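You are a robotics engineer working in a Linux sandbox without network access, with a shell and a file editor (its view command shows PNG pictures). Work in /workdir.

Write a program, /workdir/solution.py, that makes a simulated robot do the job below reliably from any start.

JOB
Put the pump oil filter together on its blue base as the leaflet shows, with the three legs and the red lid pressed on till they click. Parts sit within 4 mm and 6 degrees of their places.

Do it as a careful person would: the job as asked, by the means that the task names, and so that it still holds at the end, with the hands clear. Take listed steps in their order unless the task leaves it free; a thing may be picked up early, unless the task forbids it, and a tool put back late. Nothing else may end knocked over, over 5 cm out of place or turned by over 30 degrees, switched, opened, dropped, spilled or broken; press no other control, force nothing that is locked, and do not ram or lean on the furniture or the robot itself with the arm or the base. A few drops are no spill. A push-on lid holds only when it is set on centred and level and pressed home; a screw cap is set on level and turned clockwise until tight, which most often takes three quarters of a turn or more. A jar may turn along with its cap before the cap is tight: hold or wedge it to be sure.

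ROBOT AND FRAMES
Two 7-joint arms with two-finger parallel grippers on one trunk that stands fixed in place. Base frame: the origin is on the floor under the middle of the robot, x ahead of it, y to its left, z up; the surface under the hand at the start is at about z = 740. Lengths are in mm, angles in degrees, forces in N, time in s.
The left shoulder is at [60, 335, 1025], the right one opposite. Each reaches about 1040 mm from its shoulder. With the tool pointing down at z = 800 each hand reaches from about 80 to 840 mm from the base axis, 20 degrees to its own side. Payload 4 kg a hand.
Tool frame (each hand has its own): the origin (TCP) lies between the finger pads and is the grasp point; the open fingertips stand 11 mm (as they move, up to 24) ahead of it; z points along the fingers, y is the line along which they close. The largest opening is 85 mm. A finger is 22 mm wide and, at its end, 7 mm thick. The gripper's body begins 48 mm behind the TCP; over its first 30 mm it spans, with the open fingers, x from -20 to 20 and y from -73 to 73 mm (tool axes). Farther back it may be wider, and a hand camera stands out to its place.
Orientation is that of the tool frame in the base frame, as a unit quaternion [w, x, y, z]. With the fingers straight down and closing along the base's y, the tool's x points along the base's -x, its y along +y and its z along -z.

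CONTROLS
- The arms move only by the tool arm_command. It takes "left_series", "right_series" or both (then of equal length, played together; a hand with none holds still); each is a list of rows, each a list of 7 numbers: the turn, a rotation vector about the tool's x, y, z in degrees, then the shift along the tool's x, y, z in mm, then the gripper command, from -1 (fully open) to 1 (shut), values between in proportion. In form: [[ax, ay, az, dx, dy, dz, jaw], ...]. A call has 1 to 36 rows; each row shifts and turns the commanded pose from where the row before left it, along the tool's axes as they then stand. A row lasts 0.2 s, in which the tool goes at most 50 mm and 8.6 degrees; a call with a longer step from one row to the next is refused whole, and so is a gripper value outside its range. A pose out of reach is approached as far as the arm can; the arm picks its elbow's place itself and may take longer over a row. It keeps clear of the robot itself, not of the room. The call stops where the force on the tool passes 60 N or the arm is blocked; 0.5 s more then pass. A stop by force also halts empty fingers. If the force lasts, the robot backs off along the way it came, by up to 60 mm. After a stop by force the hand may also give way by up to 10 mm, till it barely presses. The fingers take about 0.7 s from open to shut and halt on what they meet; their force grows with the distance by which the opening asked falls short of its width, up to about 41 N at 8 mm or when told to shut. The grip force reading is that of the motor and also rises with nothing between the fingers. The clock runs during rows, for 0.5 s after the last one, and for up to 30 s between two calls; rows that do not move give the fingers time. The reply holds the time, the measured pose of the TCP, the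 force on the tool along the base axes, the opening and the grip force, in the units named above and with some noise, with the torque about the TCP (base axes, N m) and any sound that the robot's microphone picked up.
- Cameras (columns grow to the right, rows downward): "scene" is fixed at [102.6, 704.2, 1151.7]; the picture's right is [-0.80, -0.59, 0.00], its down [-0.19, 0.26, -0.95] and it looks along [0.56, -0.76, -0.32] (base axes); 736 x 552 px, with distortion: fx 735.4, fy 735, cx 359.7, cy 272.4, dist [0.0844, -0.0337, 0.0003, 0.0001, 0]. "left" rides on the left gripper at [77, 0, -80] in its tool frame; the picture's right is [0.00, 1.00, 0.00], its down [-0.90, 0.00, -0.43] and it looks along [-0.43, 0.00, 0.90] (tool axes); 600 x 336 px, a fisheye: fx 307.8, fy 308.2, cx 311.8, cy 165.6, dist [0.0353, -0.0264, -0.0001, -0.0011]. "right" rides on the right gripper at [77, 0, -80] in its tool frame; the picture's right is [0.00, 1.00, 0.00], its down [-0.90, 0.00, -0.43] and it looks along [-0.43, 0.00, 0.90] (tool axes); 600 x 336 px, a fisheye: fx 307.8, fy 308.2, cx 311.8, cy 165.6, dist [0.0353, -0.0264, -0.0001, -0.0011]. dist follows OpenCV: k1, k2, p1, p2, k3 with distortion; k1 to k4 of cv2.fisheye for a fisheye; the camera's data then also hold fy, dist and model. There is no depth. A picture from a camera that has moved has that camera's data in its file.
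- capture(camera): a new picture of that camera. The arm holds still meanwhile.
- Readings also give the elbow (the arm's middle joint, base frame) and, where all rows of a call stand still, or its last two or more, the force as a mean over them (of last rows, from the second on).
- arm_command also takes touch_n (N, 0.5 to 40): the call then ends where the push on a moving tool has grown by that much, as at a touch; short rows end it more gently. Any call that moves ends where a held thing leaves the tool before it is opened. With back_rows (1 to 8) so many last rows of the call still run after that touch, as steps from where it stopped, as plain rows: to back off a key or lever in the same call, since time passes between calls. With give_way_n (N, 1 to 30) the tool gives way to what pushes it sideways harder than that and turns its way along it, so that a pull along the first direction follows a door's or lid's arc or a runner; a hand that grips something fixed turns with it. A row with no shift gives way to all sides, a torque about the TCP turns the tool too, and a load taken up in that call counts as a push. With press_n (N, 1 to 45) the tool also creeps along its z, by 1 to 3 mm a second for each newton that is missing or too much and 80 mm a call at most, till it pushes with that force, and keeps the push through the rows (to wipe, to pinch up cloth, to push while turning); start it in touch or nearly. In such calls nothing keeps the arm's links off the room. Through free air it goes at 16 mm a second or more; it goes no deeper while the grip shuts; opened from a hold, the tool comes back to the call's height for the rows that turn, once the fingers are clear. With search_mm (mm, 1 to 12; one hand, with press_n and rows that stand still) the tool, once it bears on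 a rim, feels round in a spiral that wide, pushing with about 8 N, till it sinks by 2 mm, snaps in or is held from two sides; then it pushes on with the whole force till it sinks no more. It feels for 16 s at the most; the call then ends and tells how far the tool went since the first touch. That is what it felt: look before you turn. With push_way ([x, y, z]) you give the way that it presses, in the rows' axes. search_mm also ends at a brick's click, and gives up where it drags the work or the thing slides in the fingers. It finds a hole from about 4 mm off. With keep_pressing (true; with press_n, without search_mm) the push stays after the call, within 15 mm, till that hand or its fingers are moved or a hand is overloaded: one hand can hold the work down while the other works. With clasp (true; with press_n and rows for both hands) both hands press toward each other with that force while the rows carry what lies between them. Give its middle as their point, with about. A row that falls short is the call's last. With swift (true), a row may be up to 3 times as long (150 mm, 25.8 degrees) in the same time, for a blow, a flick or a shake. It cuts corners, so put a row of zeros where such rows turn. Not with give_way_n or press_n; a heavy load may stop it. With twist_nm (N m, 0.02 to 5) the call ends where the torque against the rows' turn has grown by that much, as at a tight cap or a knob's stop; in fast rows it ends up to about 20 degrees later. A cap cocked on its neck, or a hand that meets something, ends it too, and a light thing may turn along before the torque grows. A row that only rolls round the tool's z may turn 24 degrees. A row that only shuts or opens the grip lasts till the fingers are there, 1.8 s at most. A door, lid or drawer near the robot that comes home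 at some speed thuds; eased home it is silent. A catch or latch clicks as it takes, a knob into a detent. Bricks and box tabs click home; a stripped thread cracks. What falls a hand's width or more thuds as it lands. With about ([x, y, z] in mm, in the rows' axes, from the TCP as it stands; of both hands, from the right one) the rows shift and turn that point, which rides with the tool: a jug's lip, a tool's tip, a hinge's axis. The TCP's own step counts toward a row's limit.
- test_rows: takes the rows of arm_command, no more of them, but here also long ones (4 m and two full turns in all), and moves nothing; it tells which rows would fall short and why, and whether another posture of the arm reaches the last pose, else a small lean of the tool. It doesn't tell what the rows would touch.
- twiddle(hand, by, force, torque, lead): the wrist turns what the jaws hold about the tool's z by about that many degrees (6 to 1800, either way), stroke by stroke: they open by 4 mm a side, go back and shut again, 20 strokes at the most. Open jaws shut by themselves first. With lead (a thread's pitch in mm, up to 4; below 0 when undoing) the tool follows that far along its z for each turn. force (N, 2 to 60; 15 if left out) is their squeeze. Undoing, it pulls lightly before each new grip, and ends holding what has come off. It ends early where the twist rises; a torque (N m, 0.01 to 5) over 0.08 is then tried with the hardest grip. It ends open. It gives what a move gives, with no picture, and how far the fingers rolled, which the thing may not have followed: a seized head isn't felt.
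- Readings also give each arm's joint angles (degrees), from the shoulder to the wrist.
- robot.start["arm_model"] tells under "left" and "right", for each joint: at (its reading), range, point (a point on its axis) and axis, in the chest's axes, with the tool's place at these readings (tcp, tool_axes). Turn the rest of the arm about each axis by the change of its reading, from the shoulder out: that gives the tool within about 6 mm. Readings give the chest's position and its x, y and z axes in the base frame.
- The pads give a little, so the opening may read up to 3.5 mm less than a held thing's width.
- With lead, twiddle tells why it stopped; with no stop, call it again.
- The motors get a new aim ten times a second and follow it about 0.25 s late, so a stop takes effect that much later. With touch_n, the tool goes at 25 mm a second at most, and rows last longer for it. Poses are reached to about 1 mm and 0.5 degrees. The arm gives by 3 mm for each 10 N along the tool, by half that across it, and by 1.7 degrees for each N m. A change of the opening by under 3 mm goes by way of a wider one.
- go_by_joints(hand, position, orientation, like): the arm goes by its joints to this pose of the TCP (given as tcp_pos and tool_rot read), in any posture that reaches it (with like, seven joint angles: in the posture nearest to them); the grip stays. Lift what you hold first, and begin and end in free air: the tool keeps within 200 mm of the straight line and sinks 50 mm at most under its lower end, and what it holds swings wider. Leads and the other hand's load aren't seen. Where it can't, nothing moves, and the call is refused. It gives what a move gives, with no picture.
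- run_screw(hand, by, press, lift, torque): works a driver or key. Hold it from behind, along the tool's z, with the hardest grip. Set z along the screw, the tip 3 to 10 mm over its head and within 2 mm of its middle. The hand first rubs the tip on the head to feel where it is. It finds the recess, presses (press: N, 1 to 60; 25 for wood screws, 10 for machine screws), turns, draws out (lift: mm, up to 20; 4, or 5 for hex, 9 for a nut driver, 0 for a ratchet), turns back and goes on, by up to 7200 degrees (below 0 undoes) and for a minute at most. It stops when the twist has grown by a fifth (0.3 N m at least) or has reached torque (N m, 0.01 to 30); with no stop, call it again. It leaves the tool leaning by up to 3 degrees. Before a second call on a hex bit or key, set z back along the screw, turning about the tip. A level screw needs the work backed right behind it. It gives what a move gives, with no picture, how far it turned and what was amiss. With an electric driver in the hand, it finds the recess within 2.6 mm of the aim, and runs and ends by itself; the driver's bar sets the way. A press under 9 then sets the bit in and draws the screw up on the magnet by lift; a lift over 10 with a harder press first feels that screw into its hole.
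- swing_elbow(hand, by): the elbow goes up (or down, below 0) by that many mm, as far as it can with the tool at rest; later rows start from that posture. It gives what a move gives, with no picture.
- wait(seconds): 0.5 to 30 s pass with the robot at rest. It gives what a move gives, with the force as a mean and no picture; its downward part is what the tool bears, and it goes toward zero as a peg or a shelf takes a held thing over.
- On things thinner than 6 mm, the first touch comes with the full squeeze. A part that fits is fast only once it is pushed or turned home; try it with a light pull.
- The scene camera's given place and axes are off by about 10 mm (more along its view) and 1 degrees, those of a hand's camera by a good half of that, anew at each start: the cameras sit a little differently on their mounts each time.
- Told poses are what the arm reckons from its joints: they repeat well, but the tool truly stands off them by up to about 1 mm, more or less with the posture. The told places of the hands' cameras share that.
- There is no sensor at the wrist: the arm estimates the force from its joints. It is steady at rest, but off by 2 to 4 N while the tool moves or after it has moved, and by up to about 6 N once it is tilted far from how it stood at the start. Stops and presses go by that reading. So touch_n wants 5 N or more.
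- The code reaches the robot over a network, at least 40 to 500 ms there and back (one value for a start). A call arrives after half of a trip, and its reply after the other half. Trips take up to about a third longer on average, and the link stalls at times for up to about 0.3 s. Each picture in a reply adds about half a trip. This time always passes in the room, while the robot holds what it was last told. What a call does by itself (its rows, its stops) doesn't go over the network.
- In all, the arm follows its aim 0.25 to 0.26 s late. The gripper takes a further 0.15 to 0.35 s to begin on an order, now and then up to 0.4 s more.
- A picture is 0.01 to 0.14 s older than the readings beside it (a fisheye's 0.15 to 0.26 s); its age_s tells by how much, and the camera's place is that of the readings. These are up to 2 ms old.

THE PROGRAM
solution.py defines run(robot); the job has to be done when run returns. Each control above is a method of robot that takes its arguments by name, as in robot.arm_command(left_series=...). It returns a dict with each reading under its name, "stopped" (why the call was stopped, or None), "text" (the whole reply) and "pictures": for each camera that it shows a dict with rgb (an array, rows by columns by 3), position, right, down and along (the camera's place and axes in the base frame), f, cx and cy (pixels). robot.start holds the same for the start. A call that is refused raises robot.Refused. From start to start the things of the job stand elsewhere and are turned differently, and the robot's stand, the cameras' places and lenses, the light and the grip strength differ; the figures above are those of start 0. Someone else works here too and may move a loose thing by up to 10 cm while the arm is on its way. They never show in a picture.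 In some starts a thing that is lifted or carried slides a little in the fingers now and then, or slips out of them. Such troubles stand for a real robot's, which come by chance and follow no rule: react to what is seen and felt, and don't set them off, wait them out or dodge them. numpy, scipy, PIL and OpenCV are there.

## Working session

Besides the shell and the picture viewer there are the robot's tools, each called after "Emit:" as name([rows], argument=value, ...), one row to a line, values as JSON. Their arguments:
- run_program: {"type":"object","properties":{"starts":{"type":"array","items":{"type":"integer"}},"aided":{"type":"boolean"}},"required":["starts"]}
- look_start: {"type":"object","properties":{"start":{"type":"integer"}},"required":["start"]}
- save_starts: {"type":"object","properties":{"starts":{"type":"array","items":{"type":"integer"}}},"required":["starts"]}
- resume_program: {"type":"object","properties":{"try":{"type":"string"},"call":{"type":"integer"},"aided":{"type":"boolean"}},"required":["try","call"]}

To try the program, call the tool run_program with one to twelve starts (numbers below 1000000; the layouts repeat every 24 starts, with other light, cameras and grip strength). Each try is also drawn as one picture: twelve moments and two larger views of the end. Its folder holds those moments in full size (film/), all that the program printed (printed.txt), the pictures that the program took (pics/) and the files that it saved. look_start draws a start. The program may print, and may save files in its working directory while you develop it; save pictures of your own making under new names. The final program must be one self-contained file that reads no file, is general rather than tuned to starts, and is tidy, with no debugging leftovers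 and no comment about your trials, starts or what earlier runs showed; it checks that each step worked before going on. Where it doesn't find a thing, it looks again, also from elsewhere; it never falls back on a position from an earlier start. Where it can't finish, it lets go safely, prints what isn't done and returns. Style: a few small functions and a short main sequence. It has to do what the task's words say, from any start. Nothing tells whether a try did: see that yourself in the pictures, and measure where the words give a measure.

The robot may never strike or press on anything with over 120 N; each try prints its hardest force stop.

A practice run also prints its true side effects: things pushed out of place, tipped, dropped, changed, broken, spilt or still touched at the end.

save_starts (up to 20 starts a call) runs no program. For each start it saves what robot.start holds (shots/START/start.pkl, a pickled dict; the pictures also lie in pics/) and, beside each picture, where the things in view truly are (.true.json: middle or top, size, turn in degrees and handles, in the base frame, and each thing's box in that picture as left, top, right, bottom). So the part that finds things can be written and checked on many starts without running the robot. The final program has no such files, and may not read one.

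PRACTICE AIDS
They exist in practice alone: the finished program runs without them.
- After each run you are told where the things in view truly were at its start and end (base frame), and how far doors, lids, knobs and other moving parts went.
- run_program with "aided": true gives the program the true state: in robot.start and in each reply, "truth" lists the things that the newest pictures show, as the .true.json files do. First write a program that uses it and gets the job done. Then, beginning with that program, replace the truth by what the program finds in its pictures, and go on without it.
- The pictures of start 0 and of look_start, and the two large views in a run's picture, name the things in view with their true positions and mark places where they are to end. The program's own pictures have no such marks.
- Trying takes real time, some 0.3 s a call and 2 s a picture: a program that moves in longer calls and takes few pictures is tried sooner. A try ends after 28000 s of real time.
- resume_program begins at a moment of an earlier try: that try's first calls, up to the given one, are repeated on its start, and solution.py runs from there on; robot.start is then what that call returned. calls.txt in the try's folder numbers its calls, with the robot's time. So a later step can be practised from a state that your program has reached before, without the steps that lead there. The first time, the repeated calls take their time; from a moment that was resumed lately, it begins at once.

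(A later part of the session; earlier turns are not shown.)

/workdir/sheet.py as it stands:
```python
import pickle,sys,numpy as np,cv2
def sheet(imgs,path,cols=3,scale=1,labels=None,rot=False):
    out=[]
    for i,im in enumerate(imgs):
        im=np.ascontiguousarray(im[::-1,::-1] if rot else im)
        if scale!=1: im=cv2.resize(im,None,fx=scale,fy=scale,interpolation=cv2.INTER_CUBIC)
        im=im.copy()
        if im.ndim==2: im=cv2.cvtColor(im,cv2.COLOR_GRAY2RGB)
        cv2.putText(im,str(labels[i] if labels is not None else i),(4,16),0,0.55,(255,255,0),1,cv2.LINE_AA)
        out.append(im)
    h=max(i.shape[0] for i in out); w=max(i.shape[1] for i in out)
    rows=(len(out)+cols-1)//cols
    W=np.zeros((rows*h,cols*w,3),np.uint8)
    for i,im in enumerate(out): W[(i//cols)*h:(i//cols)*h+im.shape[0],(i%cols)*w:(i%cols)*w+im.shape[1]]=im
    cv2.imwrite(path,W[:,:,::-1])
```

```bash
cd /workdir && cat src/move.py
```

```text
# ---------------------------------------------------------------- room to move

@cache
def hull(gap):
    """Points on the outside of the hand, in the tool's frame."""
    sections = (0, (0, 7), 11), (18, (8,), 11), (36, (14,), 13), (46, (22, 31), 14), (60, (31,), 20)
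    fingers = [(x, side * (gap / 2 + out), fingertip(gap) - back) for back, outs, wide in sections
               for side in (-1, 1) for out in outs for x in np.linspace(-wide, wide, 5)]
    palm = [(x, y, -48) for x in (-20, 0, 20) for y in range(-48, 49, 8)]
    camera = [(x, y, z) for x, z in ((45, -62), (65, -62), (85, -66), (105, -78)) for y in range(-40, 41, 10)]
    return np.vstack([fingers, palm, camera, *[lifted(circle(48, count=16), z) for z in (-85, -150, -230)]])


class Relief:
    """How high things stand on the table, once for each of a row of margins around them."""
    MARGINS = np.array([0, 2, 4, 6, 10, 22])

    def __init__(self, things, clutter=0):
        top = np.float32(np.zeros(GRID.shape[:2]) + clutter)
        for name, T in things:
            P = at(T, BODIES[name])
            np.maximum.at(top, cells(P), P[:, 2])
        discs = [np.uint8(np.hypot(*np.mgrid[-n:n + 1, -n:n + 1]) < n + 0.5) for n in self.MARGINS // CELL]
        self.tops = np.maximum([cv2.dilate(top, d) + min(m / 2, 3) for d, m in zip(discs, self.MARGINS)], TABLE)

    def overlap(self, poses, body):
        """For each margin and pose: by how much the body would have to rise to be clear."""
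        P = body @ np.swapaxes(poses[:, :3, :3], 1, 2) + poses[:, None, :3, 3]
        return (self.tops[(slice(None), *cells(P))] - P[..., 2]).max(2)

    def crowding(self, poses, gap):
        overlap = self.overlap(poses, hull(round(gap)))
        return (100, 30, 8, 3, 1, 0) @ np.clip(overlap / 2, 0, 1) + 20 * np.maximum(overlap[0], 0)

    def free_spot(self, near):
        room = ndimage.distance_transform_edt(self.tops[1] <= TABLE) * CELL
        handy = (abs(GRID - (560, 0)) < (150, 330)).all(2)
        merit = handy * (np.minimum(room, 100) - 0.15 * norm(GRID - near, axis=2) + 1000)
        return pose((*GRID.reshape(-1, 2)[merit.argmax()], 0))


def clutter_of(views, things):
    """Heights for whatever else covers the wood, taken to lean back from its front edge as a leaflet does."""
    P = np.dstack([GRID, np.full(GRID.shape[:2], TABLE)])
    bare = np.any([v.shows(P) * (1 - v.likeness(None, P)) > 0.5 for v in views], axis=0)
    bare = ndimage.binary_opening(bare, np.ones((11, 11)))
    covered = ~bare & (bare.cumsum(0) > 20) & (Relief(things).tops[-1] <= TABLE)
    covered = ndimage.binary_opening(covered, np.ones((5, 5)))
    rows = np.arange(len(covered))[:, None]
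    depth = (rows - np.maximum.accumulate(rows * ~covered)) * CELL
    return covered * (TABLE + np.minimum(15 + 2 * depth, 270))


# ---------------------------------------------------------------- the arms

class Mishap(Exception):
    """Things are not as they were thought to be."""


def hand(p, heading=0, pitch=0):
    """Tool pose with the fingers down; at heading 0 the camera is on the far side, and pitch swings it up."""
    return pose(p, (0, 0, heading)) @ tip_over(-pitch) @ FLIP


def heading_of(T):
    return np.degrees(np.arctan2(T[..., 1, 0] + T[..., 0, 1], T[..., 0, 0] - T[..., 1, 1]))


def camera_pose(picture):
    T = pose(picture['position'])
    T[:3, :3] = Rotation.from_matrix(np.transpose([picture[k] for k in ('right', 'down', 'along')])).as_matrix()
    return T


class Arm:
    UPPER, FORE, HAND = 421, 314, 309

    def __init__(self, robot, side):
        self.robot, self.side, self.reply = robot, side, robot.start
        self.sign = 1 if side == 'left' else -1
        self.shoulder = np.add(robot.start['chest position'], (60, 335 * self.sign, 0))
        self.told_mount = inv(self.pose) @ camera_pose(robot.start['pictures'][side])
        self.mount, self.wood, self.jaw, self.clicked = self.told_mount.copy(), None, -1.0, False

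    @property
    def pose(self):
        T = pose(self.reply[self.side + '_tcp_pos'])
        T[:3, :3] = Rotation.from_quat(np.roll(self.reply[self.side + '_tool_rot'], -1)).as_matrix()
        return T

    @property
    def gap(self):
        return self.reply[self.side + '_finger_gap']

    def look(self):
        picture = self.robot.capture(camera=self.side)['pictures'][self.side]
        tool = camera_pose(picture) @ inv(self.told_mount)
        tool[:3, 3] = self.pose[:3, 3]
        view = View(picture, tool, self.gap, self.mount, self.wood)
        self.wood = view.wood
        return view

    def bearing(self, T):
        return np.degrees(np.arctan2(T[..., 1, 3] - self.shoulder[1], T[..., 0, 3] - self.shoulder[0]))

    def wrist(self, T):
        return T[..., :3, 3] - self.HAND * T[..., :3, 2] - self.shoulder

    def strain(self, poses):
        """Cost of a stack of tool poses: long reach, a straight or overbent wrist, and much roll."""
        (x, y, z), (tx, ty, tz) = self.wrist(poses).T, poses[:, :3, 2].T
        out, reach = np.hypot(x, y), np.sqrt(x * x + y * y + z * z)
        corner = np.clip((self.FORE ** 2 + reach ** 2 - self.UPPER ** 2) / (2 * self.FORE * reach), -1, 1)
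        bend = np.degrees(np.arctan2(z, out) - np.arccos(corner) - np.arctan2(tz, (x * tx + y * ty) / out))
        lean = np.degrees(np.arcsin((x * ty - y * tx) / out))
        roll = abs(wrap(heading_of(poses) - self.bearing(poses)))
        excess = np.array([(reach - 680) / 20, (25 - np.hypot(np.maximum(bend, 0), lean)) / 5, (bend - 100) / 4,
                           roll / 90, (roll - 140) / 10, -self.sign * poses[:, 1, 3] / 200])
        return (np.maximum(excess, 0) ** 2).sum(0) + 1000 * ((reach < 290) | (reach > 722) | (roll > 160))

    def reachable(self, T):
        """The pose, drawn in toward the shoulder if it is too far out."""
        x, y, z = self.wrist(T)
        return pose(np.array([x, y, 0]) * min(np.sqrt(715 ** 2 - z * z) / np.hypot(x, y) - 1, 0)) @ T

    def path(self, goals, step):
        """Poses through the goals, with the wrist rolling the way round that its joint allows."""
        def coordinates(T, about):
            heading = about + wrap(heading_of(T) - about)
            return np.r_[T[:3, 3], heading, turn_of(spin(-heading) @ T @ FLIP)]

        roll = -self.sign * self.reply[self.side + '_joint angles'][6]
        stops = [coordinates(self.pose, self.bearing(self.pose) + roll), *[coordinates(T, self.bearing(T)) for T in goals]]
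        counts = [int(max(norm(d[:3]) / step, norm(d[3:]) / 7)) + 2 for d in np.diff(stops, axis=0)]
        return [pose(x[:3], (0, 0, x[3])) @ pose(turn=x[4:]) @ FLIP
                for a, b, count in zip(stops, stops[1:], counts) for x in np.linspace(a, b, count)[1:]]

    def send(self, rows, **options):
        """Play rows of turns and shifts; tells whether something stopped them."""
        rows = [[*map(float, row), self.jaw] for row in rows]
        for first in range(0, len(rows), 36):
            self.reply = self.robot.arm_command(**{self.side + '_series': rows[first:first + 36]}, **options)
            self.clicked |= 'snap' in str(self.reply.get('heard'))
            if self.reply['stopped']:
                return True
        return False

    def move(self, *goals, step=40, **options):
        poses = [self.pose, *self.path(goals, step)]
        steps = [inv(A) @ B for A, B in zip(poses, poses[1:])]
        return self.send([[*turn_of(D), *D[:3, 3]] for D in steps] + [[0] * 6] * 2, **options)

    def rise(self, height):
        self.move(self.reachable(up(height) @ self.pose), step=20)

    def grip(self, gap):
        self.jaw = float(np.clip(1 - 2 * gap / 85, -1, 1))
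        self.send([[0] * 6])

    def travel(self, goal, relief, load=None):
        """Go to the goal, or as near over it as the relief allows; a load is kept low all the way."""
        poses = np.array([self.pose, *self.path([goal], 15)])
        body = hull(self.gap) if load is None else np.r_[hull(self.gap), load]
        clear = poses[:, 2, 3] + relief.overlap(poses, body)[-1] + (40 if load is None else 22)
        apart = abs(np.arange(len(poses)) - np.arange(len(poses))[:, None])
        heights = np.maximum(clear - 20 * np.maximum(apart - 1, 0), goal[2, 3] if load is None else 0).max(1)
        if load is None:
            heights[:] = max(*heights, min(poses[0, 2, 3], goal[2, 3] + 100))
        route = [self.reachable(up(z - T[2, 3]) @ T) for z, T in zip(heights, poses)]
        end = self.reachable(up(max(clear[-1] - goal[2, 3], 0)) @ goal)
        return self.move(*(route[0], route[-1]) if load is None else route, end, step=40 if load is None else 22)

    def park(self):
        home = hand((400, 450 * self.sign, 1050))
        if norm(self.pose - home) > 10:
            self.move(self.aloft(), home)
            self.reply = self.robot.swing_elbow(hand=self.side, by=100)

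    def aloft(self):
        return self.reachable(up(max(1030 - self.pose[2, 3], 0)) @ self.pose)

    def look_from(self, T, *via):
        self.move(*via, self.reachable(T))
        return self.look()

    def facing(self, target, roll, pitch, distance):
        """Tool pose from which the camera sees the target above the fingers."""
        heading = self.bearing(pose(target)) + roll
        return hand(target - at(hand((0, 0, 0), heading, pitch) @ self.mount, (0, -0.15 * distance, distance)), heading, pitch)
```

```bash
cd /workdir && cat src/task.py
```

```text
# ---------------------------------------------------------------- planning a grasp

# Ways to hold a part: its width there, the fingertips' height over its foot, the extra opening, a cost.
HOLDS = dict(beaker=[(55, 52, 22, 0)], leg=[(16, 64, 12, 0), (16, 72, 12, 1), (16, 80, 12, 2)], cup=[(54, 58, 22, 0)],
             strainer=[(44, 3, 22, 0)], cartridge=[(44, 38, 22, 0)], spreader=[(44, 3, 22, 0)], lid=[(60, 2, 22, 0)],
             bracket=[(27, 1.5, 20, 0)], funnel=[(56, 40, 22, 0), (10, 1, 24, 0)])
Grasp = namedtuple('Grasp', 'tool width opening cost')
Place = namedtuple('Place', 'pose lean')
HOPELESS = 120


def grasps(name):
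    """All the ways to hold a part, each with the tool's pose in the part's frame."""
    sites = [np.eye(4)] if name in ROUND else [spin(a) @ pose((52, 0, 0), (0, 0, b)) for a in PIN_ANGLES for b in (0, 180)]
    steepest = 136 if name in TILTS else 32
    for (width, height, room, cost), site, pitch in product(HOLDS[name], sites, range(-steepest, steepest + 1, 8)):
        slant = abs(np.sin(np.radians(pitch)))
        if (height > 1) == (abs(pitch) < 100) or name != 'funnel':
            for deeper in (0, 6) if slant > 0.6 else (0,):
                tool = site @ hand((0, 0, height + 11 * slant), 0, pitch) @ up(deeper - fingertip(width))
                yield Grasp(tool, width, width + room, cost + 2 * (pitch < 0) + 6 * slant ** 2 * (deeper == 0))


def easiest(arm, name, place, tool, gap, relief, since=None):
    """Cost and pose of the part for the best way to have it at a place with the tool so placed on it."""
    T = place.pose
    if name in ROUND and tilt_of(T) % 170 > 10:
        T = pose(T[:3, 3], (0, 0, np.degrees(np.arctan2(T[1, 2], T[0, 2])))) @ tip_over(tilt_of(T))
    turned = T @ (SPINS if name in ROUND else SPINS[:1])
    turned = turned[(turned @ tool)[:, 2, 2] < -np.cos(np.radians(place.lean))]
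    if not len(turned):
        return np.inf, T
    poses = turned @ tool
    cost = arm.strain(up(25) @ poses) + relief.crowding(poses, gap) + 6 * (1 - poses[:, 2, 2] ** 2) + 60 * poses[:, 2, 1] ** 2
    if since is not None:
        cost += abs(wrap(heading_of(poses) - heading_of(since))) / 60
    return cost.min(), turned[cost.argmin()]


def stopovers(part, relief, socket):
    """Places at which a part can be put down on its way, to be taken up anew."""
    free = [relief.free_spot(np.array(p)) for p in (part.pose[:2, 3], (520, 250), (520, 0), (520, -250))]
    tilts = (80,) if part.name == 'funnel' else TILTS.get(part.name, (0,))[:2]
    rests = [spin(a) @ resting(part.name, tilt) for tilt in tilts
             for a in range(0, 1 if part.name in ROUND and tilt == 0 else 360, 60)]
    places = [Place(spot @ rest, 54) for spot in free for rest in rests]
    return [Place(socket, 34)] * (part.name == 'funnel') + places


SPINS = np.array([spin(a) for a in range(0, 360, 15)])


# ---------------------------------------------------------------- the job

class Part:
    """A piece of the kit. It belongs at a place on its host, is let go so far over that, and may need pressing."""

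    def __init__(self, name, host=None, place=(0, 0, 0), drop=0, force=0):
        self.name, self.host, self.offset, self.drop, self.force = name, host, pose(place), drop, force
        self.pose, self.seated, self.pressed, self.tries = None, False, False, 0

    @property
    def seat(self):
        return self.host.pose @ self.offset

    @property
    def done(self):
        return self.seated and (self.pressed or not self.force)

    @property
    def lies(self):
        return 4 < tilt_of(self.pose) < 176

    def is_at(self, T, shift=3.5, turn=5):
        off = inv(T) @ self.pose
        return norm(off[:3, 3]) < shift and (tilt_of(off) if self.name in ROUND else norm(turn_of(off))) < turn


def leaflet(base):
    """The parts in the order in which the leaflet puts them on the base."""
    bracket = Part('bracket', base, (0, 0, 117))
    cup = Part('cup', bracket, (0, 0, -14))
    lid = Part('lid', cup, (0, 0, 77), force=35)
    return [Part('beaker', base, (0, 0, 11)), *[Part('leg', base, (*pin, 11), force=25) for pin in PINS], bracket, cup,
            Part('strainer', cup, (0, 0, 4), drop=81), Part('cartridge', cup, (0, 0, 14), drop=37),
            Part('spreader', cup, (0, 0, 66), drop=19), lid, Part('funnel', lid, (0, 0, 9))]


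SURE, LIKELY, FAIR = 0.62, 0.5, 0.4
SURVEYS = (((470, 220, 10), (600, 200, 25), (740, 200, 25)),
           ((440, 400, 10), (720, 380, 25), (700, 30, 25), (450, 30, 10)))


class Bench:
    """What is known of the things on the table, and the looks that keep it up to date."""

    def __init__(self, robot):
        self.arms = Arm(robot, 'left'), Arm(robot, 'right')
        self.base, self.rack = Part('base'), Part('rack')
        self.parts, self.clutter = leaflet(self.base), np.zeros(GRID.shape[:2])

    def things(self, *but):
        return [(p.name, p.pose) for p in (self.base, self.rack, *self.parts) if p.pose is not None and p not in but]

    def around(self, part):
        return [(name, T) for name, T in self.things(part) if norm(T[:2, 3] - part.pose[:2, 3]) < 160]

    def relief(self, *but):
        return Relief(self.things(*but), self.clutter)

    def make_way(self, arm):
        for other in self.arms:
            if other is not arm:
                other.park()

    def overview(self, arm, stations):
        self.make_way(arm)
        arm.jaw = -1.0
        return [arm.look_from(hand((x, y * arm.sign, 1040), 0, pitch), arm.aloft()) for x, y, pitch in stations]

    def calibrate(self, arm):
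        """Find how the camera really sits on the hand from looks at the base; returns an overview."""
        for stations in SURVEYS * 2:
            overview = self.overview(arm, stations)
            fit, base = max(map(sight_base, overview), key=lambda f: f[0])
            if fit > LIKELY:
                turns = (0, 25, 340), (-90, 0, 290), (0, 10, 280), (90, 0, 290)
                close = [arm.look_from(arm.facing(middle('base', base), *turn)) for turn in turns]
                if fit_mount(overview + close):
                    return overview
        raise Mishap('the base was not found')

    def survey(self, views=()):
        """Find everything anew, and look from elsewhere for what doesn't show."""
        views, missing = list(views), [self.base, self.rack, *self.parts]
        for stations in [()] * bool(views) + list(SURVEYS):
            views += [view for arm in self.arms if stations for view in self.overview(arm, stations)]
            missing = [part for part in missing if not self.find(part, views)]
            if not missing:
                break
        if not self.clutter.any():
            self.clutter = clutter_of(views, self.things())

    def find(self, part, views):
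        if part.seated or part is self.base and part.pose is not None:
            return part.seated or self.follow_base(views)
        others = self.things(part)
        if part.name == 'leg' and part.pose is None and self.rack.pose is not None:
            part.pose = self.rack.pose @ pose((*RACK_PINS[self.parts.index(part) - 1], 12))
        fit, T = (0, None) if part.pose is None else recheck(part.name, part.pose, views, others)
        if fit < SURE:
            anew = detect(part.name, views, others, self.clutter)
            fit, T = anew if anew[0] > fit + 0.2 * (fit > LIKELY) else (fit, T)
        part.pose = T if fit > LIKELY and not claimed(part.name, T, others) else None
        return part.pose is not None

    def follow_base(self, views, held=None):
        """Bring the base's pose up to date, and with it all that is seated."""
        mark = next((p for p in self.parts if p.seated and p.name == 'bracket'), self.base)
        others = [(p.name, p.pose) for p in self.parts if p.seated and p is not mark or p is held]
        fit, T = recheck(mark.name, mark.pose, views, others)
        if fit < LIKELY:
            mark, (fit, T) = self.base, detect('base', views, others)
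        if fit > LIKELY:
            shift = T @ inv(mark.pose)
            for part in [self.base, *[p for p in self.parts if p.seated]]:
                part.pose = shift @ part.pose
        return fit > LIKELY

    def confirm(self, part, view):
        """Measure a part that should be under the hand; a lying leg, which shows only from above, is taken on trust."""
        before = part.pose
        if part.name == 'leg' and part.lies:
            return
        fit, part.pose = recheck(part.name, before, [view], self.around(part))
        if fit < FAIR or not part.is_at(before, 6, 10):
            raise Mishap(f'the {part.name} is not where it was')

    def look_closer(self, part):
        """Measure a part that lies on its side from near by, where its two ends can be told apart."""
        spot, views = pose(middle(part.name, part.pose)), []
        arm = self.arms[int(spot[1, 3] < 0)]
        self.make_way(arm)
        arm.jaw = -1.0
        for roll in (-35, 35):
            arm.travel(arm.facing(spot[:3, 3], roll, 0, 170), self.relief())
            views.append(arm.look())
        ends = part.pose, spot @ spin(180) @ inv(spot) @ part.pose
        fit, part.pose = max((settle(part.name, T, views, self.around(part)) for T in ends), key=lambda f: f[0])
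        if fit < FAIR:
            raise Mishap(f'the {part.name} is not where it was')

    def inspect(self, arm, part):
        """Look from two sides whether the part sits in its place."""
        first = arm.look()
        views = [first, arm.look_from(pose(90 * arm.pose[:3, 1] * np.sign(arm.sign * arm.pose[1, 1]) + (0, 0, 60)) @ arm.pose)]
        self.follow_base(views)
        part.pose, others = part.seat, self.around_seat(part)
        fits = [refine(part.name, up(z) @ part.seat, views, (2, 2, 3, 0.5, 0.5, 1), others) for z in (0, 4, 8, 14)]
        fit, part.pose = best_of(part.name, fits, views, others, 0.03)
        seen = fit > FAIR and part.pose[2, 3] > part.seat[2, 3] - 4
        part.seated = seen and part.is_at(part.seat, 3.5 if part.pressed or not part.force else 7)
        part.pose = part.pose if seen else None

    def around_seat(self, part):
        return [(p.name, p.pose) for p in (self.base, *self.parts) if p is self.base or p.seated and p is not part]

    def in_the_way(self, part):
        """A loose part that rests on this one, overhangs it or takes up its seat."""
        for other in self.parts:
            if other is not part and not other.seated and other.pose is not None:
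                relief = Relief([(other.name, other.pose)])
                above = middle(other.name, other.pose)[2] > middle(part.name, part.pose)[2]
                for T in [part.seat] + [part.pose] * int(above):
                    if relief.overlap(T[None], BODIES[part.name])[2 if other.name == 'funnel' else 0, 0] > 3:
                        return other


def plan(bench, part, goal):
    """Arm, grasp, the part's pose as grasped, and place for the first carry on the cheapest way to the goal.

    With no goal, the part is only to be set aside."""
    here, there = bench.relief(), bench.relief(part)
    options = list(product(bench.arms, grasps(part.name)))
    whim = np.random.default_rng(part.tries).uniform(0, min(2 * part.tries, 8), len(options))

    def costs(place):
        return np.array([easiest(arm, part.name, place, g.tool, g.width + 12, there)[0] + g.cost / 2 for arm, g in options])

    picks = [easiest(arm, part.name, Place(part.pose, 54), g.tool, g.opening, here) for arm, g in options]
    first = np.array([cost + g.cost / 2 for (cost, T), (arm, g) in zip(picks, options)]) + whim
    places, table = [goal] * bool(goal), [costs(goal)] if goal else []
    rest = np.zeros(len(places))
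    if not goal or (first + table[0]).min() > 30:
        places += stopovers(part, there, bench.rack.pose @ pose((*SOCKET, 12.7)))
        table = np.array(table + [costs(place) for place in places[len(table):]])
        hops = (table[:, None] + table).min(2) + 20
        rest = np.array([1000.0 * (p is not goal) if goal else 20.0 * (tilt_of(p.pose) > 10) for p in places])
        for _ in range(2):
            rest = np.minimum(rest, (hops + rest).min(1))
    total = first + table + rest[:, None]
    place, option = np.unravel_index(total.argmin(), total.shape)
    if (first + table)[place, option] > HOPELESS:
        raise Mishap(f'there is no way to take the {part.name}')
    return *options[option], picks[option][1], places[place]


def take(bench, arm, part, grasp):
    """Close the hand on the part, after seeing from above and from between the fingers that it is there."""
    bench.make_way(arm)
    arm.jaw = max(1 - 2 * grasp.opening / 85, -1)
    arm.travel(up(60) @ part.pose @ grasp.tool, bench.relief())
    bench.confirm(part, arm.look())
    goal = part.pose @ grasp.tool
    arm.move(arm.reachable(up(45) @ goal))
    if arm.move(up(20) @ goal, goal, step=5, touch_n=8):
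        raise Mishap(f'the hand met something on its way to the {part.name}')
    bench.confirm(part, arm.look())
    if not part.is_at(arm.pose @ inv(grasp.tool), 1.2, 3):
        arm.move(part.pose @ grasp.tool, step=2, touch_n=8)
    arm.grip(0)
    if abs(arm.gap - grasp.width) > 5:
        raise Mishap(f'the fingers missed the {part.name}')
    held = inv(arm.pose) @ part.pose
    return pose((0, -(held @ grasp.tool)[1, 3], 0)) @ held


def watch(arm, part, held, others=()):
    """See how the part now sits in the fingers."""
    view = arm.look()
    if arm.gap < 4:
        raise Mishap(f'the {part.name} slipped out')
    part.pose = in_fingers(part.name, view.tool @ held, view, others)[1]
    return view, inv(view.tool) @ part.pose


def bring(bench, arm, part, held, where):
    """Carry the part to just over the place that where() gives, checking both by eye; returns the aim and the hold.

    There is no aim if the base has gone."""
    for turn in range(6):
        relief = bench.relief(part)
        aim = easiest(arm, part.name, where(), inv(held), arm.gap + 12, relief, arm.pose)[1]
        off = at(arm.pose @ held, BODIES[part.name][::20]) - at(aim, BODIES[part.name][::20])
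        if turn and abs(off[:, :2]).max() < 2.5:
            break
        arm.travel(aim @ inv(held), relief, at(held, BODIES[part.name][::7]))
        view, held = watch(arm, part, held)
        if norm(aim[:2, 3] - bench.base.pose[:2, 3]) < 70:
            if not bench.follow_base([view], part):
                return None, held
            if part.host is not bench.base and part.host.seated:
                part.host.pose = refine(part.host.name, part.host.pose, [view], (0.2, 0.2, 0.01, 0.01, 0.01, 0.01), bench.around(part.host))
    return aim, held


def lower(arm, part, held, aim, touch, feel):
    """Lower the part to the aim; tells whether it got there, and the hold."""
    goal = aim @ inv(held)
    arm.move(up(arm.pose[2, 3] - goal[2, 3] - 6) @ goal, step=5)
    arm.move(up(-5 * touch) @ goal, step=3, touch_n=8)
    for last in (False, True):
        if (arm.pose @ held)[2, 3] - aim[2, 3] > 2.5:
            held = watch(arm, part, held)[1]
        if (arm.pose @ held)[2, 3] - aim[2, 3] < (6 if part.force else 3):
            return True, held
        if last or not feel:
            return False, held
        arm.send([[0] * 6] * 3, press_n=10, search_mm=4, push_way=[float(c) for c in -arm.pose[2, :3]])


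def put(bench, arm, part, held, where, touch=True):
    """Get the held part to the place that where() gives; tells whether that worked, and the hold."""
    for attempt in range(3):
        aim, held = bring(bench, arm, part, held, where)
        if aim is None:
            break
        there, held = lower(arm, part, held, aim, touch, attempt > 0)
        if there:
            return True, held
    return False, held


def shift(bench, part, to_seat):
    """Carry a part once: to its seat, or else to a place on the way there or out of the way."""
    def seat():
        return Place(up(part.drop) @ part.seat, 34)

    if part.lies:
        bench.look_closer(part)
    goal = seat() if to_seat else None
    arm, grasp, part.pose, place = plan(bench, part, goal)
    start, home = Place(part.pose, 54), place is goal
    part.tries += 1
    try:
        held, there, arm.clicked = take(bench, arm, part, grasp), part.seated, False
        if not there:
            there, held = put(bench, arm, part, held, seat if home else lambda: place, not (home and part.drop))
        if not there:
            put(bench, arm, part, held, lambda: start)
            raise Mishap(f'the {part.name} did not go into its place')
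        if home and part.force:
            if not arm.clicked:
                arm.move(up(-20) @ arm.pose, step=2, touch_n=part.force)
            part.pressed = arm.clicked or part.seated
        part.pose = arm.pose @ held
    finally:
        arm.grip(max(grasp.width + 12, arm.gap))
        arm.rise(70)
        if home and norm((arm.pose @ inv(grasp.tool) - part.seat)[:2, 3]) < 40:
            bench.inspect(arm, part)


def assemble(bench, part):
    """Get one part seated, through whatever goes amiss on the way."""
    for _ in range(12):
        try:
            if any(p.pose is None for p in (part, bench.base, bench.rack)):
                raise Mishap(f'the {part.name} has to be looked for')
            other = None if part.seated else bench.in_the_way(part)
            shift(bench, other or part, other is None)
        except Mishap as mishap:
            print(mishap)
            bench.survey()
        if part.done:
            return True
    return False


def run(robot):
    bench = Bench(robot)
    try:
        bench.survey([view for arm in bench.arms for view in bench.calibrate(arm)])
        all(assemble(bench, part) for part in bench.parts)
    except Mishap as mishap:
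        print(mishap)
    bench.make_way(None)
    undone = [part.name for part in bench.parts if not part.done]
    print('Not done: ' + ', '.join(undone) if undone else 'The filter is put together.')
```

```bash
cd /workdir && cat src/log.py && cat L R ed.py && cat dev.py && ls; ls -d */ | head -30
```

```text
# ======== development wrapper (not part of the final program)
import pickle, time, traceback
np.set_printoptions(precision=1, suppress=True, linewidth=220)
NAMES={'filter base':'base','catch beaker':'beaker','cup bracket':'bracket','filter cup':'cup','brass strainer':'strainer','paper cartridge':'cartridge','spreader disc':'spreader','filter lid':'lid','oil funnel':'funnel','stand leg':'leg'}
LOG=[];SHOTS=[];TRUTH=[];CLOCK=[0,0];BENCH=[]
def log(*a): LOG.append(f'{CLOCK[1]:3d} {CLOCK[0]:6.1f} '+' '.join(map(str,a)))
def tru(name,T):
    if T is None: return 'None'
    lo,hi=at(T,BODIES[name]).min(0),at(T,BODIES[name]).max(0);c=(lo+hi)/2
    if name in('base','bracket'): c=at(T,(0,14.5 if name=='base' else 17.9,5))
    s=f'{name}@{T[:3,3]} t{tilt_of(T):.1f}'
    m=[t for t in TRUTH if NAMES.get(t['name'])==name]
    if m:
        t=min(m,key=lambda t:norm(np.array(t['centre'][:2])-c[:2]))
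        s+=f" ERR{np.r_[c[:2]-t['centre'][:2],lo[2]-t['foot_top_z'][0]]} t{t['tilt']}"
    return s
def hook(owner,name,after):
    f=owner[name] if isinstance(owner,dict) else getattr(owner,name)
    def g(*a,**k):
        r=f(*a,**k)
        try: after(r,*a,**k)
        except Exception: log('LOGERR',traceback.format_exc())
        return r
    owner.__setitem__(name,g) if isinstance(owner,dict) else setattr(owner,name,g)
class Spy:
    def __init__(s,r): s.r=r;s.start=r.start;s.Refused=r.Refused
    def __getattr__(s,n):
        def f(**k):
            r=getattr(s.r,n)(**k);CLOCK[0]=r.get('clock',CLOCK[0]);CLOCK[1]+=1
            if n=='capture': TRUTH[:]=r.get('truth') or []
            elif n=='swing_elbow': log('  swing',r[k['hand']+'_elbow'],np.round(r[k['hand']+'_joint angles']).astype(int))
            else:
                h='left' if 'left_series' in k else 'right';import sys
                st=str(r['stopped']);st='touch' if 'as much as was' in st else st[:70]
                who=[x.name for x in traceback.extract_stack()[-6:-1] if x.name not in('g','send','move','f')][-2:]
                log(' ',h[0],'.'.join(who),len(k[h+'_series']),{a:b for a,b in k.items() if 'series' not in a} or '',np.array(r[h+'_tcp_pos']),'F',np.array(r[h+'_ft_force']),'gap',r[h+'_finger_gap'],'q',np.round(r[h+'_joint angles']).astype(int),'' if st=='None' else 'STOP '+st,r.get('heard') or '')
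            return r
        return f
def shot(v,arm):
    b=BENCH[0]
    SHOTS.append(dict(n=CLOCK[1],hand=arm.side,pic=v.picture,tool=v.tool,gap=v.gap,wood=v.wood,truth=list(TRUTH),tag=[x.name for x in traceback.extract_stack()[-7:-2] if x.name!='g'][-2:],things=[(n,T.copy()) for n,T in b.things()]))
G=globals()
hook(Arm,'look',shot)
hook(Bench,'__init__',lambda r,b,robot:BENCH.append(b))
hook(G,'fit_mount',lambda r,v:log('MOUNT',r,v[0].mount[:3,3],np.round(turn_of(inv(pose((77,0,-80))@tip_over(-25.45)@spin(90))@v[0].mount),2).tolist()))
hook(G,'detect',lambda r,n,v,o=(),c=0:len(v)>1 and log('detect',f'{r[0]:.2f}',tru(n,r[1])))
hook(G,'recheck',lambda r,n,T,v,o=():traceback.extract_stack()[-3].name!='settle' and log('recheck',f'{r[0]:.2f}',tru(n,r[1]),'moved',r[1][:3,3]-T[:3,3]))
hook(G,'in_fingers',lambda r,n,T,v,o=():log('in_fingers',f'{r[0]:.2f}',tru(n,r[1]),'moved',r[1][:3,3]-T[:3,3]))
hook(G,'plan',lambda r,b,p,g:log('== PLAN',p.name,r[0].side,'grasp',r[1].tool[:3,3],f'lean {180-tilt_of(r[2]@r[1].tool):.0f} head {heading_of(r[2]@r[1].tool):.0f}','seat' if r[3] is g else f'to {r[3].pose[:3,3]} t{tilt_of(r[3].pose):.0f}'))
hook(G,'lower',lambda r,a,p,h,aim,t,f:log('lower',r[0],'off',(a.pose@r[1])[:3,3]-aim[:3,3]))
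hook(Bench,'inspect',lambda r,b,a,p:log('INSPECT',r,p.seated,p.pressed,tru(p.name,p.pose),'off',p.pose is not None and p.pose[:3,3]-p.seat[:3,3]))
hook(Bench,'look_closer',lambda r,b,p:log('CLOSER',tru(p.name,p.pose)))
hook(G,'settle',lambda r,n,T,v,o=():'look_closer' in [x.name for x in traceback.extract_stack()] and log('settle',f'{r[0]:.2f}',tru(n,r[1])))
real_run=run
def print(*a):
    import builtins;log('!!',*a);builtins.print(f'{CLOCK[1]}:',*a)
def run(robot):
    t=time.process_time()
    try: real_run(Spy(robot))
    finally:
        log('cpu',time.process_time()-t)
        open('log.txt','w').write('\n'.join(LOG)+'\n')
        pickle.dump(dict(shots=SHOTS,mounts={a.side:a.mount for a in BENCH[0].arms} if BENCH else {}),open('dev.pkl','wb'))
#!/bin/bash
# L run from to [all]
if [ -z "$4" ]; then awk -v a=$2 -v b=$3 '$1>=a && $1<=b' runs/$1/log.txt | grep -v "^ *[0-9]* *[0-9.]*   [lrs]" | grep -v "recheck.*ERR\[[ -]*[01]\.[0-9 ] [ -]*[01]\..*moved \[[ -]*0\.[0-9 ] [ -]*0\."; else awk -v a=$2 -v b=$3 '$1>=a && $1<=b' runs/$1/log.txt| grep -v "recheck.*ERR\[[ -]*[01]\.[0-9 ] [ -]*[01]\..*moved \[[ -]*0\.[0-9 ] [ -]*0\."; fi | sed -E 's/^ *([0-9]+) +[0-9.]+ +/\1 /; s/ +/ /g' | cut -c1-170
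#!/bin/bash
# summary of a batch
for d in runs/$1_start*; do echo "$d: $(grep -h '!!' $d/log.txt | sed -E 's/^ *([0-9]+) +[0-9.]+ !! /\1 /' | tr '\n' ';' | cut -c1-300)"; done
def sub(f,*pairs):
    s=open('/workdir/src/'+f).read()
    for a,b in zip(pairs[::2],pairs[1::2]):
        assert s.count(a)==1,(f,a,s.count(a))
        s=s.replace(a,b)
    open('/workdir/src/'+f,'w').write(s)
def between(f,a,b,new):
    s=open('/workdir/src/'+f).read();i=s.index(a);j=s.index(b,i+1) if b else len(s)
    open('/workdir/src/'+f,'w').write(s[:i]+new+s[j:])
import pickle,glob,json,time,sys
exec(''.join(open(f'/workdir/src/{n}.py').read() for n in ('geo','shapes','see','move','task')))
from sheet import sheet
np.set_printoptions(precision=2,suppress=True,linewidth=200)
NAMES={'filter base':'base','catch beaker':'beaker','cup bracket':'bracket','filter cup':'cup','brass strainer':'strainer','paper cartridge':'cartridge','spreader disc':'spreader','filter lid':'lid','oil funnel':'funnel','stand leg':'leg'}
NOM=pose((77,0,-80))@tip_over(-25.45)@spin(90)
def tpose(t):
    n=NAMES[t['name']];T=pose((*t['centre'][:2],t['foot_top_z'][0]),(0,0,t['yaw'] if n in('base','bracket') else 0))
    return T@pose((0,{'base':-14.5,'bracket':-17.9}.get(n,0),0))
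def truth(tr): return [(NAMES[t['name']],tpose(t),t['tilt']) for t in tr or [] if t['name'] in NAMES]
def load_old(d,M,keep=lambda t:True):
    S=pickle.load(open(d+'/shots.pkl','rb'));V=[];W={}
    for s in S:
        if s['pic']['rgb'].shape[0]!=336 or not(s['tag']=='over' or keep(s['tag'])): continue
        h=s['hand'];T=camera_pose(s['pic'])@inv(NOM);T[:3,3]=s['last'][h+'_tcp_pos']
        v=View(s['pic'],T,s['last'][h+'_finger_gap'],M[h],W.get(h));W[h]=v.wood;v.tag=s['tag'];v.hand=h;v.truth=truth(s['truth']);V.append(v)
    return V
def load(d,keep=lambda s:True):
    D=pickle.load(open(d+'/dev.pkl','rb'));V=[]
    for s in D['shots']:
        if keep(s):
            v=View(s['pic'],s['tool'],s['gap'],D['mounts'][s['hand']],s['wood']);v.n=s['n'];v.tag=s['tag'];v.hand=s['hand'];v.things=s['things'];v.truth=truth(s['truth']);v.raw=s['truth'];V.append(v)
    return V
def draw(v,things,scale=2,mask=False,occl=True):
    im=cv2.resize(v.picture['rgb'],None,fx=scale,fy=scale,interpolation=cv2.INTER_CUBIC)
    for i,(n,T) in enumerate(things):
        px,_=v.trace(T,*v.outline(n,T,things[:i]+things[i+1:] if occl else ()))
        for p,o in zip(px,v.sample(v.open,px[None])[0] if len(px) else []):
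            if o>.5: cv2.circle(im,tuple(np.round(((p+.5)*scale-.5)*16).astype(int)),12,(255,0,255),-1,cv2.LINE_AA,4)
    if mask:
        c,_=cv2.findContours(cv2.resize(v.open,None,fx=scale,fy=scale).round().astype(np.uint8),cv2.RETR_LIST,cv2.CHAIN_APPROX_NONE);cv2.drawContours(im,c,-1,(0,255,255),1)
    return im
def score(n,T,V,o=()): return match(n,T[None],V,o)[0]
class Fake:
    def __init__(s): s.start=pickle.load(open('/workdir/shots/0/start.pkl','rb'))
L
R
build.sh
dev.py
e.py
ed.py
exp_common.py
m1.py
m2.py
pics
runs
sheet.py
shots
slips.py
solution.py
src
start0
t1.py
t10.py
t11.py
t2.py
t3.py
t4.py
t5.py
t6.py
t6b.py
t7.py
t8.py
t9.py
tmp
vis0.py
pics/
runs/
shots/
src/
start0/
tmp/
```

```bash
cd /workdir && ./R 014; ls runs | tail -30; ./L 014_start12 0 200 | head -120
```

```text
runs/014_start11: 122 the cup is not where it was;239 The filter is put together.;
runs/014_start12: 38 the beaker is not where it was;120 the leg has to be looked for;270 Not done: leg, bracket, cup, strainer, cartridge, spreader, lid, funnel;
runs/014_start13: 158 the cartridge slipped out;178 the cartridge is not where it was;263 The filter is put together.;
runs/014_start15: 233 The filter is put together.;
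runs/014_start16: 101 the bracket is not where it was;227 The filter is put together.;
runs/014_start17: 98 the leg has to be looked for;175 the leg has to be looked for;275 Not done: leg, bracket, cup, strainer, cartridge, spreader, lid, funnel;
runs/014_start18: 194 the spreader slipped out;262 The filter is put together.;
runs/014_start2: 191 Not done: beaker, leg, leg, leg, bracket, cup, strainer, cartridge, spreader, lid, funnel;
runs/014_start5: 49 the beaker has to be looked for;147 the cup is not where it was;266 The filter is put together.;
runs/014_start6: 135 the cup is not where it was;258 The filter is put together.;
runs/014_start7: 129 the cup slipped out;238 the funnel slipped out;271 The filter is put together.;
runs/014_start9: 230 The filter is put together.;
009_start7
010_start0
010_start1
011_start1
012_start0
012_start1
013_start0
013_start10
013_start14
013_start15
013_start2
013_start3
013_start4
013_start5
013_start6
013_start7
013_start8
013_start9
014_start11
014_start12
014_start13
014_start15
014_start16
014_start17
014_start18
014_start2
014_start5
014_start6
014_start7
014_start9
16 MOUNT True [ 79.1 4. -88.2] [-0.1, 0.35, 0.14]
32 MOUNT True [ 82.3 1.2 -83.6] [0.21, 0.47, 0.55]
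32 detect 0.88 base@[650.4 51.1 740. ] t0.0 ERR[ 0.1 -0.8 -0. ] t0
32 detect 0.72 rack@[731.7 285.4 740. ] t0.0
32 detect 0.79 beaker@[803.8 385.6 740. ] t0.0 ERR[0.8 0.6 0. ] t0
32 detect 0.88 bracket@[415.5 56. 740. ] t0.0 ERR[ 0.7 0.3 -0. ] t0
32 detect 0.78 cup@[ 675.2 -160.2 740. ] t0.0 ERR[ 0.2 -0.2 0. ] t0
32 detect 0.81 strainer@[491.8 -74.5 740. ] t0.0 ERR[0.8 0.5 0. ] t0
32 detect 0.79 cartridge@[585.1 -90.5 740. ] t0.0 ERR[ 0.1 -0.5 0. ] t0
32 detect 0.86 spreader@[ 391.7 -200. 740. ] t0.0 ERR[-0.3 0. 0. ] t0
32 detect 0.78 lid@[ 660.9 -267.3 740. ] t0.0 ERR[-0.2 -0.3 0. ] t0
32 detect 0.84 funnel@[477.4 177.9 740. ] t0.0 ERR[ 0.4 0.9 -0. ] t0
32 == PLAN beaker left grasp [-5.5 0. 74.2] lean 16 head -1 seat
36 recheck 0.03 beaker@[804. 385.1 740. ] t0.0 ERR[-18. -91.9 0. ] t0 moved [ 0.2 -0.4 0. ]
38 !! the beaker is not where it was
52 recheck 0.90 rack@[731.5 285.4 740. ] t0.0 moved [-0.2 -0. 0. ]
52 recheck 0.04 beaker@[802.8 384.5 740. ] t0.0 ERR[-19.2 -92.5 0. ] t0 moved [-1.2 -0.6 0. ]
52 detect 0.79 beaker@[823. 477.5 740. ] t0.0 ERR[ 1. 0.5 -0. ] t0
52 recheck 0.70 leg@[731.5 240.5 752. ] t0.0 ERR[ 0.5 0.5 -0. ] t0 moved [-0. -0. -0.]
52 recheck 0.79 cartridge@[585.2 -90.5 740. ] t0.0 ERR[ 0.2 -0.5 0. ] t0 moved [ 0. -0. 0.]
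52 == PLAN beaker left grasp [-8.1 0. 74.7] lean 24 head -32 seat
56 recheck 0.93 beaker@[821.2 477.6 740. ] t0.0 ERR[-0.8 0.6 -0. ] t0 moved [-1.8 0.1 -0. ]
63 in_fingers 0.87 beaker@[651.4 50.5 780.6] t0.5 ERR[-0.9 0.6 0.4] t0 moved [-0.1 -0.2 0.2]
65 lower True off [ 0.4 -0.2 0.1]
70 INSPECT None True False beaker@[650.5 51.3 752.1] t0.3 ERR[-0.7 0.4 0.9] t0 off [ 0.7 -0.5 1.1]
70 == PLAN leg left grasp [-3.3 0. 89.3] lean 8 head 29 seat
72 recheck 0.90 leg@[730.4 240.2 752. ] t0.0 ERR[-0.6 0.2 -0. ] t0 moved [-1.1 -0.4 0. ]
78 in_fingers 0.88 leg@[696. 12.7 791.4] t0.1 ERR[-1.1 0.6 0.4] t0 moved [0.2 0.1 0.1]
80 lower True off [-0.5 -0.2 0.2]
85 INSPECT None True True leg@[696.8 11.5 751.4] t0.3 ERR[-1.2 -0.2 0.4] t0 off [-0.7 -0.7 0.4]
85 == PLAN leg left grasp [ 0. 0. 88.] lean 0 head -35 seat
93 in_fingers 0.86 leg@[666.4 112.7 791.7] t0.1 ERR[-0.7 0.7 0.7] t0 moved [0.2 0.1 0.5]
95 lower True off [-0.8 0.7 0.4]
100 INSPECT None True True leg@[666. 111.5 752.5] t0.1 ERR[-0.1 0.5 1.5] t0 off [0.1 0.3 1.5]
100 == PLAN leg left grasp [ 0. 0. 88.] lean 0 head 4 seat
108 in_fingers 0.67 leg@[585.9 40.7 765.2] t2.1 ERR[ -2.1 0.5 -23.8] t0 moved [ -2.6 0.1 -26.3]
110 in_fingers 0.80 leg@[584.2 40.9 791.1] t3.0 ERR[ -2.9 -0.1 -22.9] t2 moved [-5.2 0.2 -1.4]
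112 in_fingers 0.77 leg@[589.6 40.3 792.3] t0.2 ERR[ -1.5 0.4 -22.7] t5 moved [ 0. 0. -0.]
114 lower True off [ 0.4 0.2 -4.6]
120 INSPECT None False False None off False
120 !! the leg has to be looked for
134 recheck 0.77 rack@[731.8 285.7 740. ] t0.0 moved [0.2 0.3 0. ]
134 recheck 0.17 leg@[740.9 314.2 752. ] t0.0 ERR[ 74.9 203.2 1. ] t0 moved [ 9. -16.5 0. ]
134 detect 0.69 leg@[679. -89.5 748. ] t90.0 ERR[-1.1 -1.4 1. ] t90
134 recheck 0.77 cartridge@[584.3 -93.3 740. ] t0.0 ERR[ 0.3 -0.2 0. ] t0 moved [-0.9 -2.8 0. ]
138 settle 0.57 leg@[677.1 -87.3 748. ] t90.0 ERR[-3.3 -0.1 1. ] t90
138 settle 0.60 leg@[563.9 -54.1 749.1] t90.2 ERR[-0.2 3.2 1.8] t90
138 CLOSER leg@[563.9 -54.1 749.1] t90.2 ERR[-0.2 3.2 1.8] t90
138 == PLAN leg left grasp [-17.9 0. 81.1] lean 6 head -17 to [514.7 339.2 748. ] t90
148 in_fingers 0.52 leg@[516.1 339.3 762.4] t89.9 ERR[-1.7 1.5 -2.6] t88 moved [ 0.3 0. -7.6]
150 lower True off [-0.1 -0.4 -4.2]
152 == PLAN bracket left grasp [ 47.1 -22. 25.3] lean 0 head -18 to [464.1 49.6 740. ] t0
160 in_fingers 0.91 bracket@[464.4 49.5 762.6] t0.3 ERR[-0.6 0.6 0.2] t0 moved [0.5 0.2 0.6]
162 lower True off [0.4 0.5 1. ]
164 == PLAN bracket right grasp [ 0. 52. 25.3] lean 0 head 90 to [465.5 48.7 740. ] t0
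174 in_fingers 0.89 bracket@[465.9 48.5 761.5] t0.2 ERR[0.4 0.6 1.3] t0 moved [ 0.2 0.4 -0.6]
176 lower True off [1. 0.5 0.7]
178 == PLAN bracket right grasp [ 0. 55.3 26.6] lean 8 head 30 to [465.5 48.7 740. ] t0
186 in_fingers 0.90 bracket@[466. 49.6 761.8] t0.3 ERR[0.5 0.6 0.5] t0 moved [-0.1 0.2 -0.5]
188 lower True off [0.9 1.6 0.7]
190 == PLAN bracket left grasp [ 0. 52. 25.3] lean 1 head 30 to [465.4 47.1 740. ] t0
200 in_fingers 0.90 bracket@[465.2 48. 762. ] t0.3 ERR[-0.3 0.9 0.6] t0 moved [ 0. 0.2 -0.1]
```

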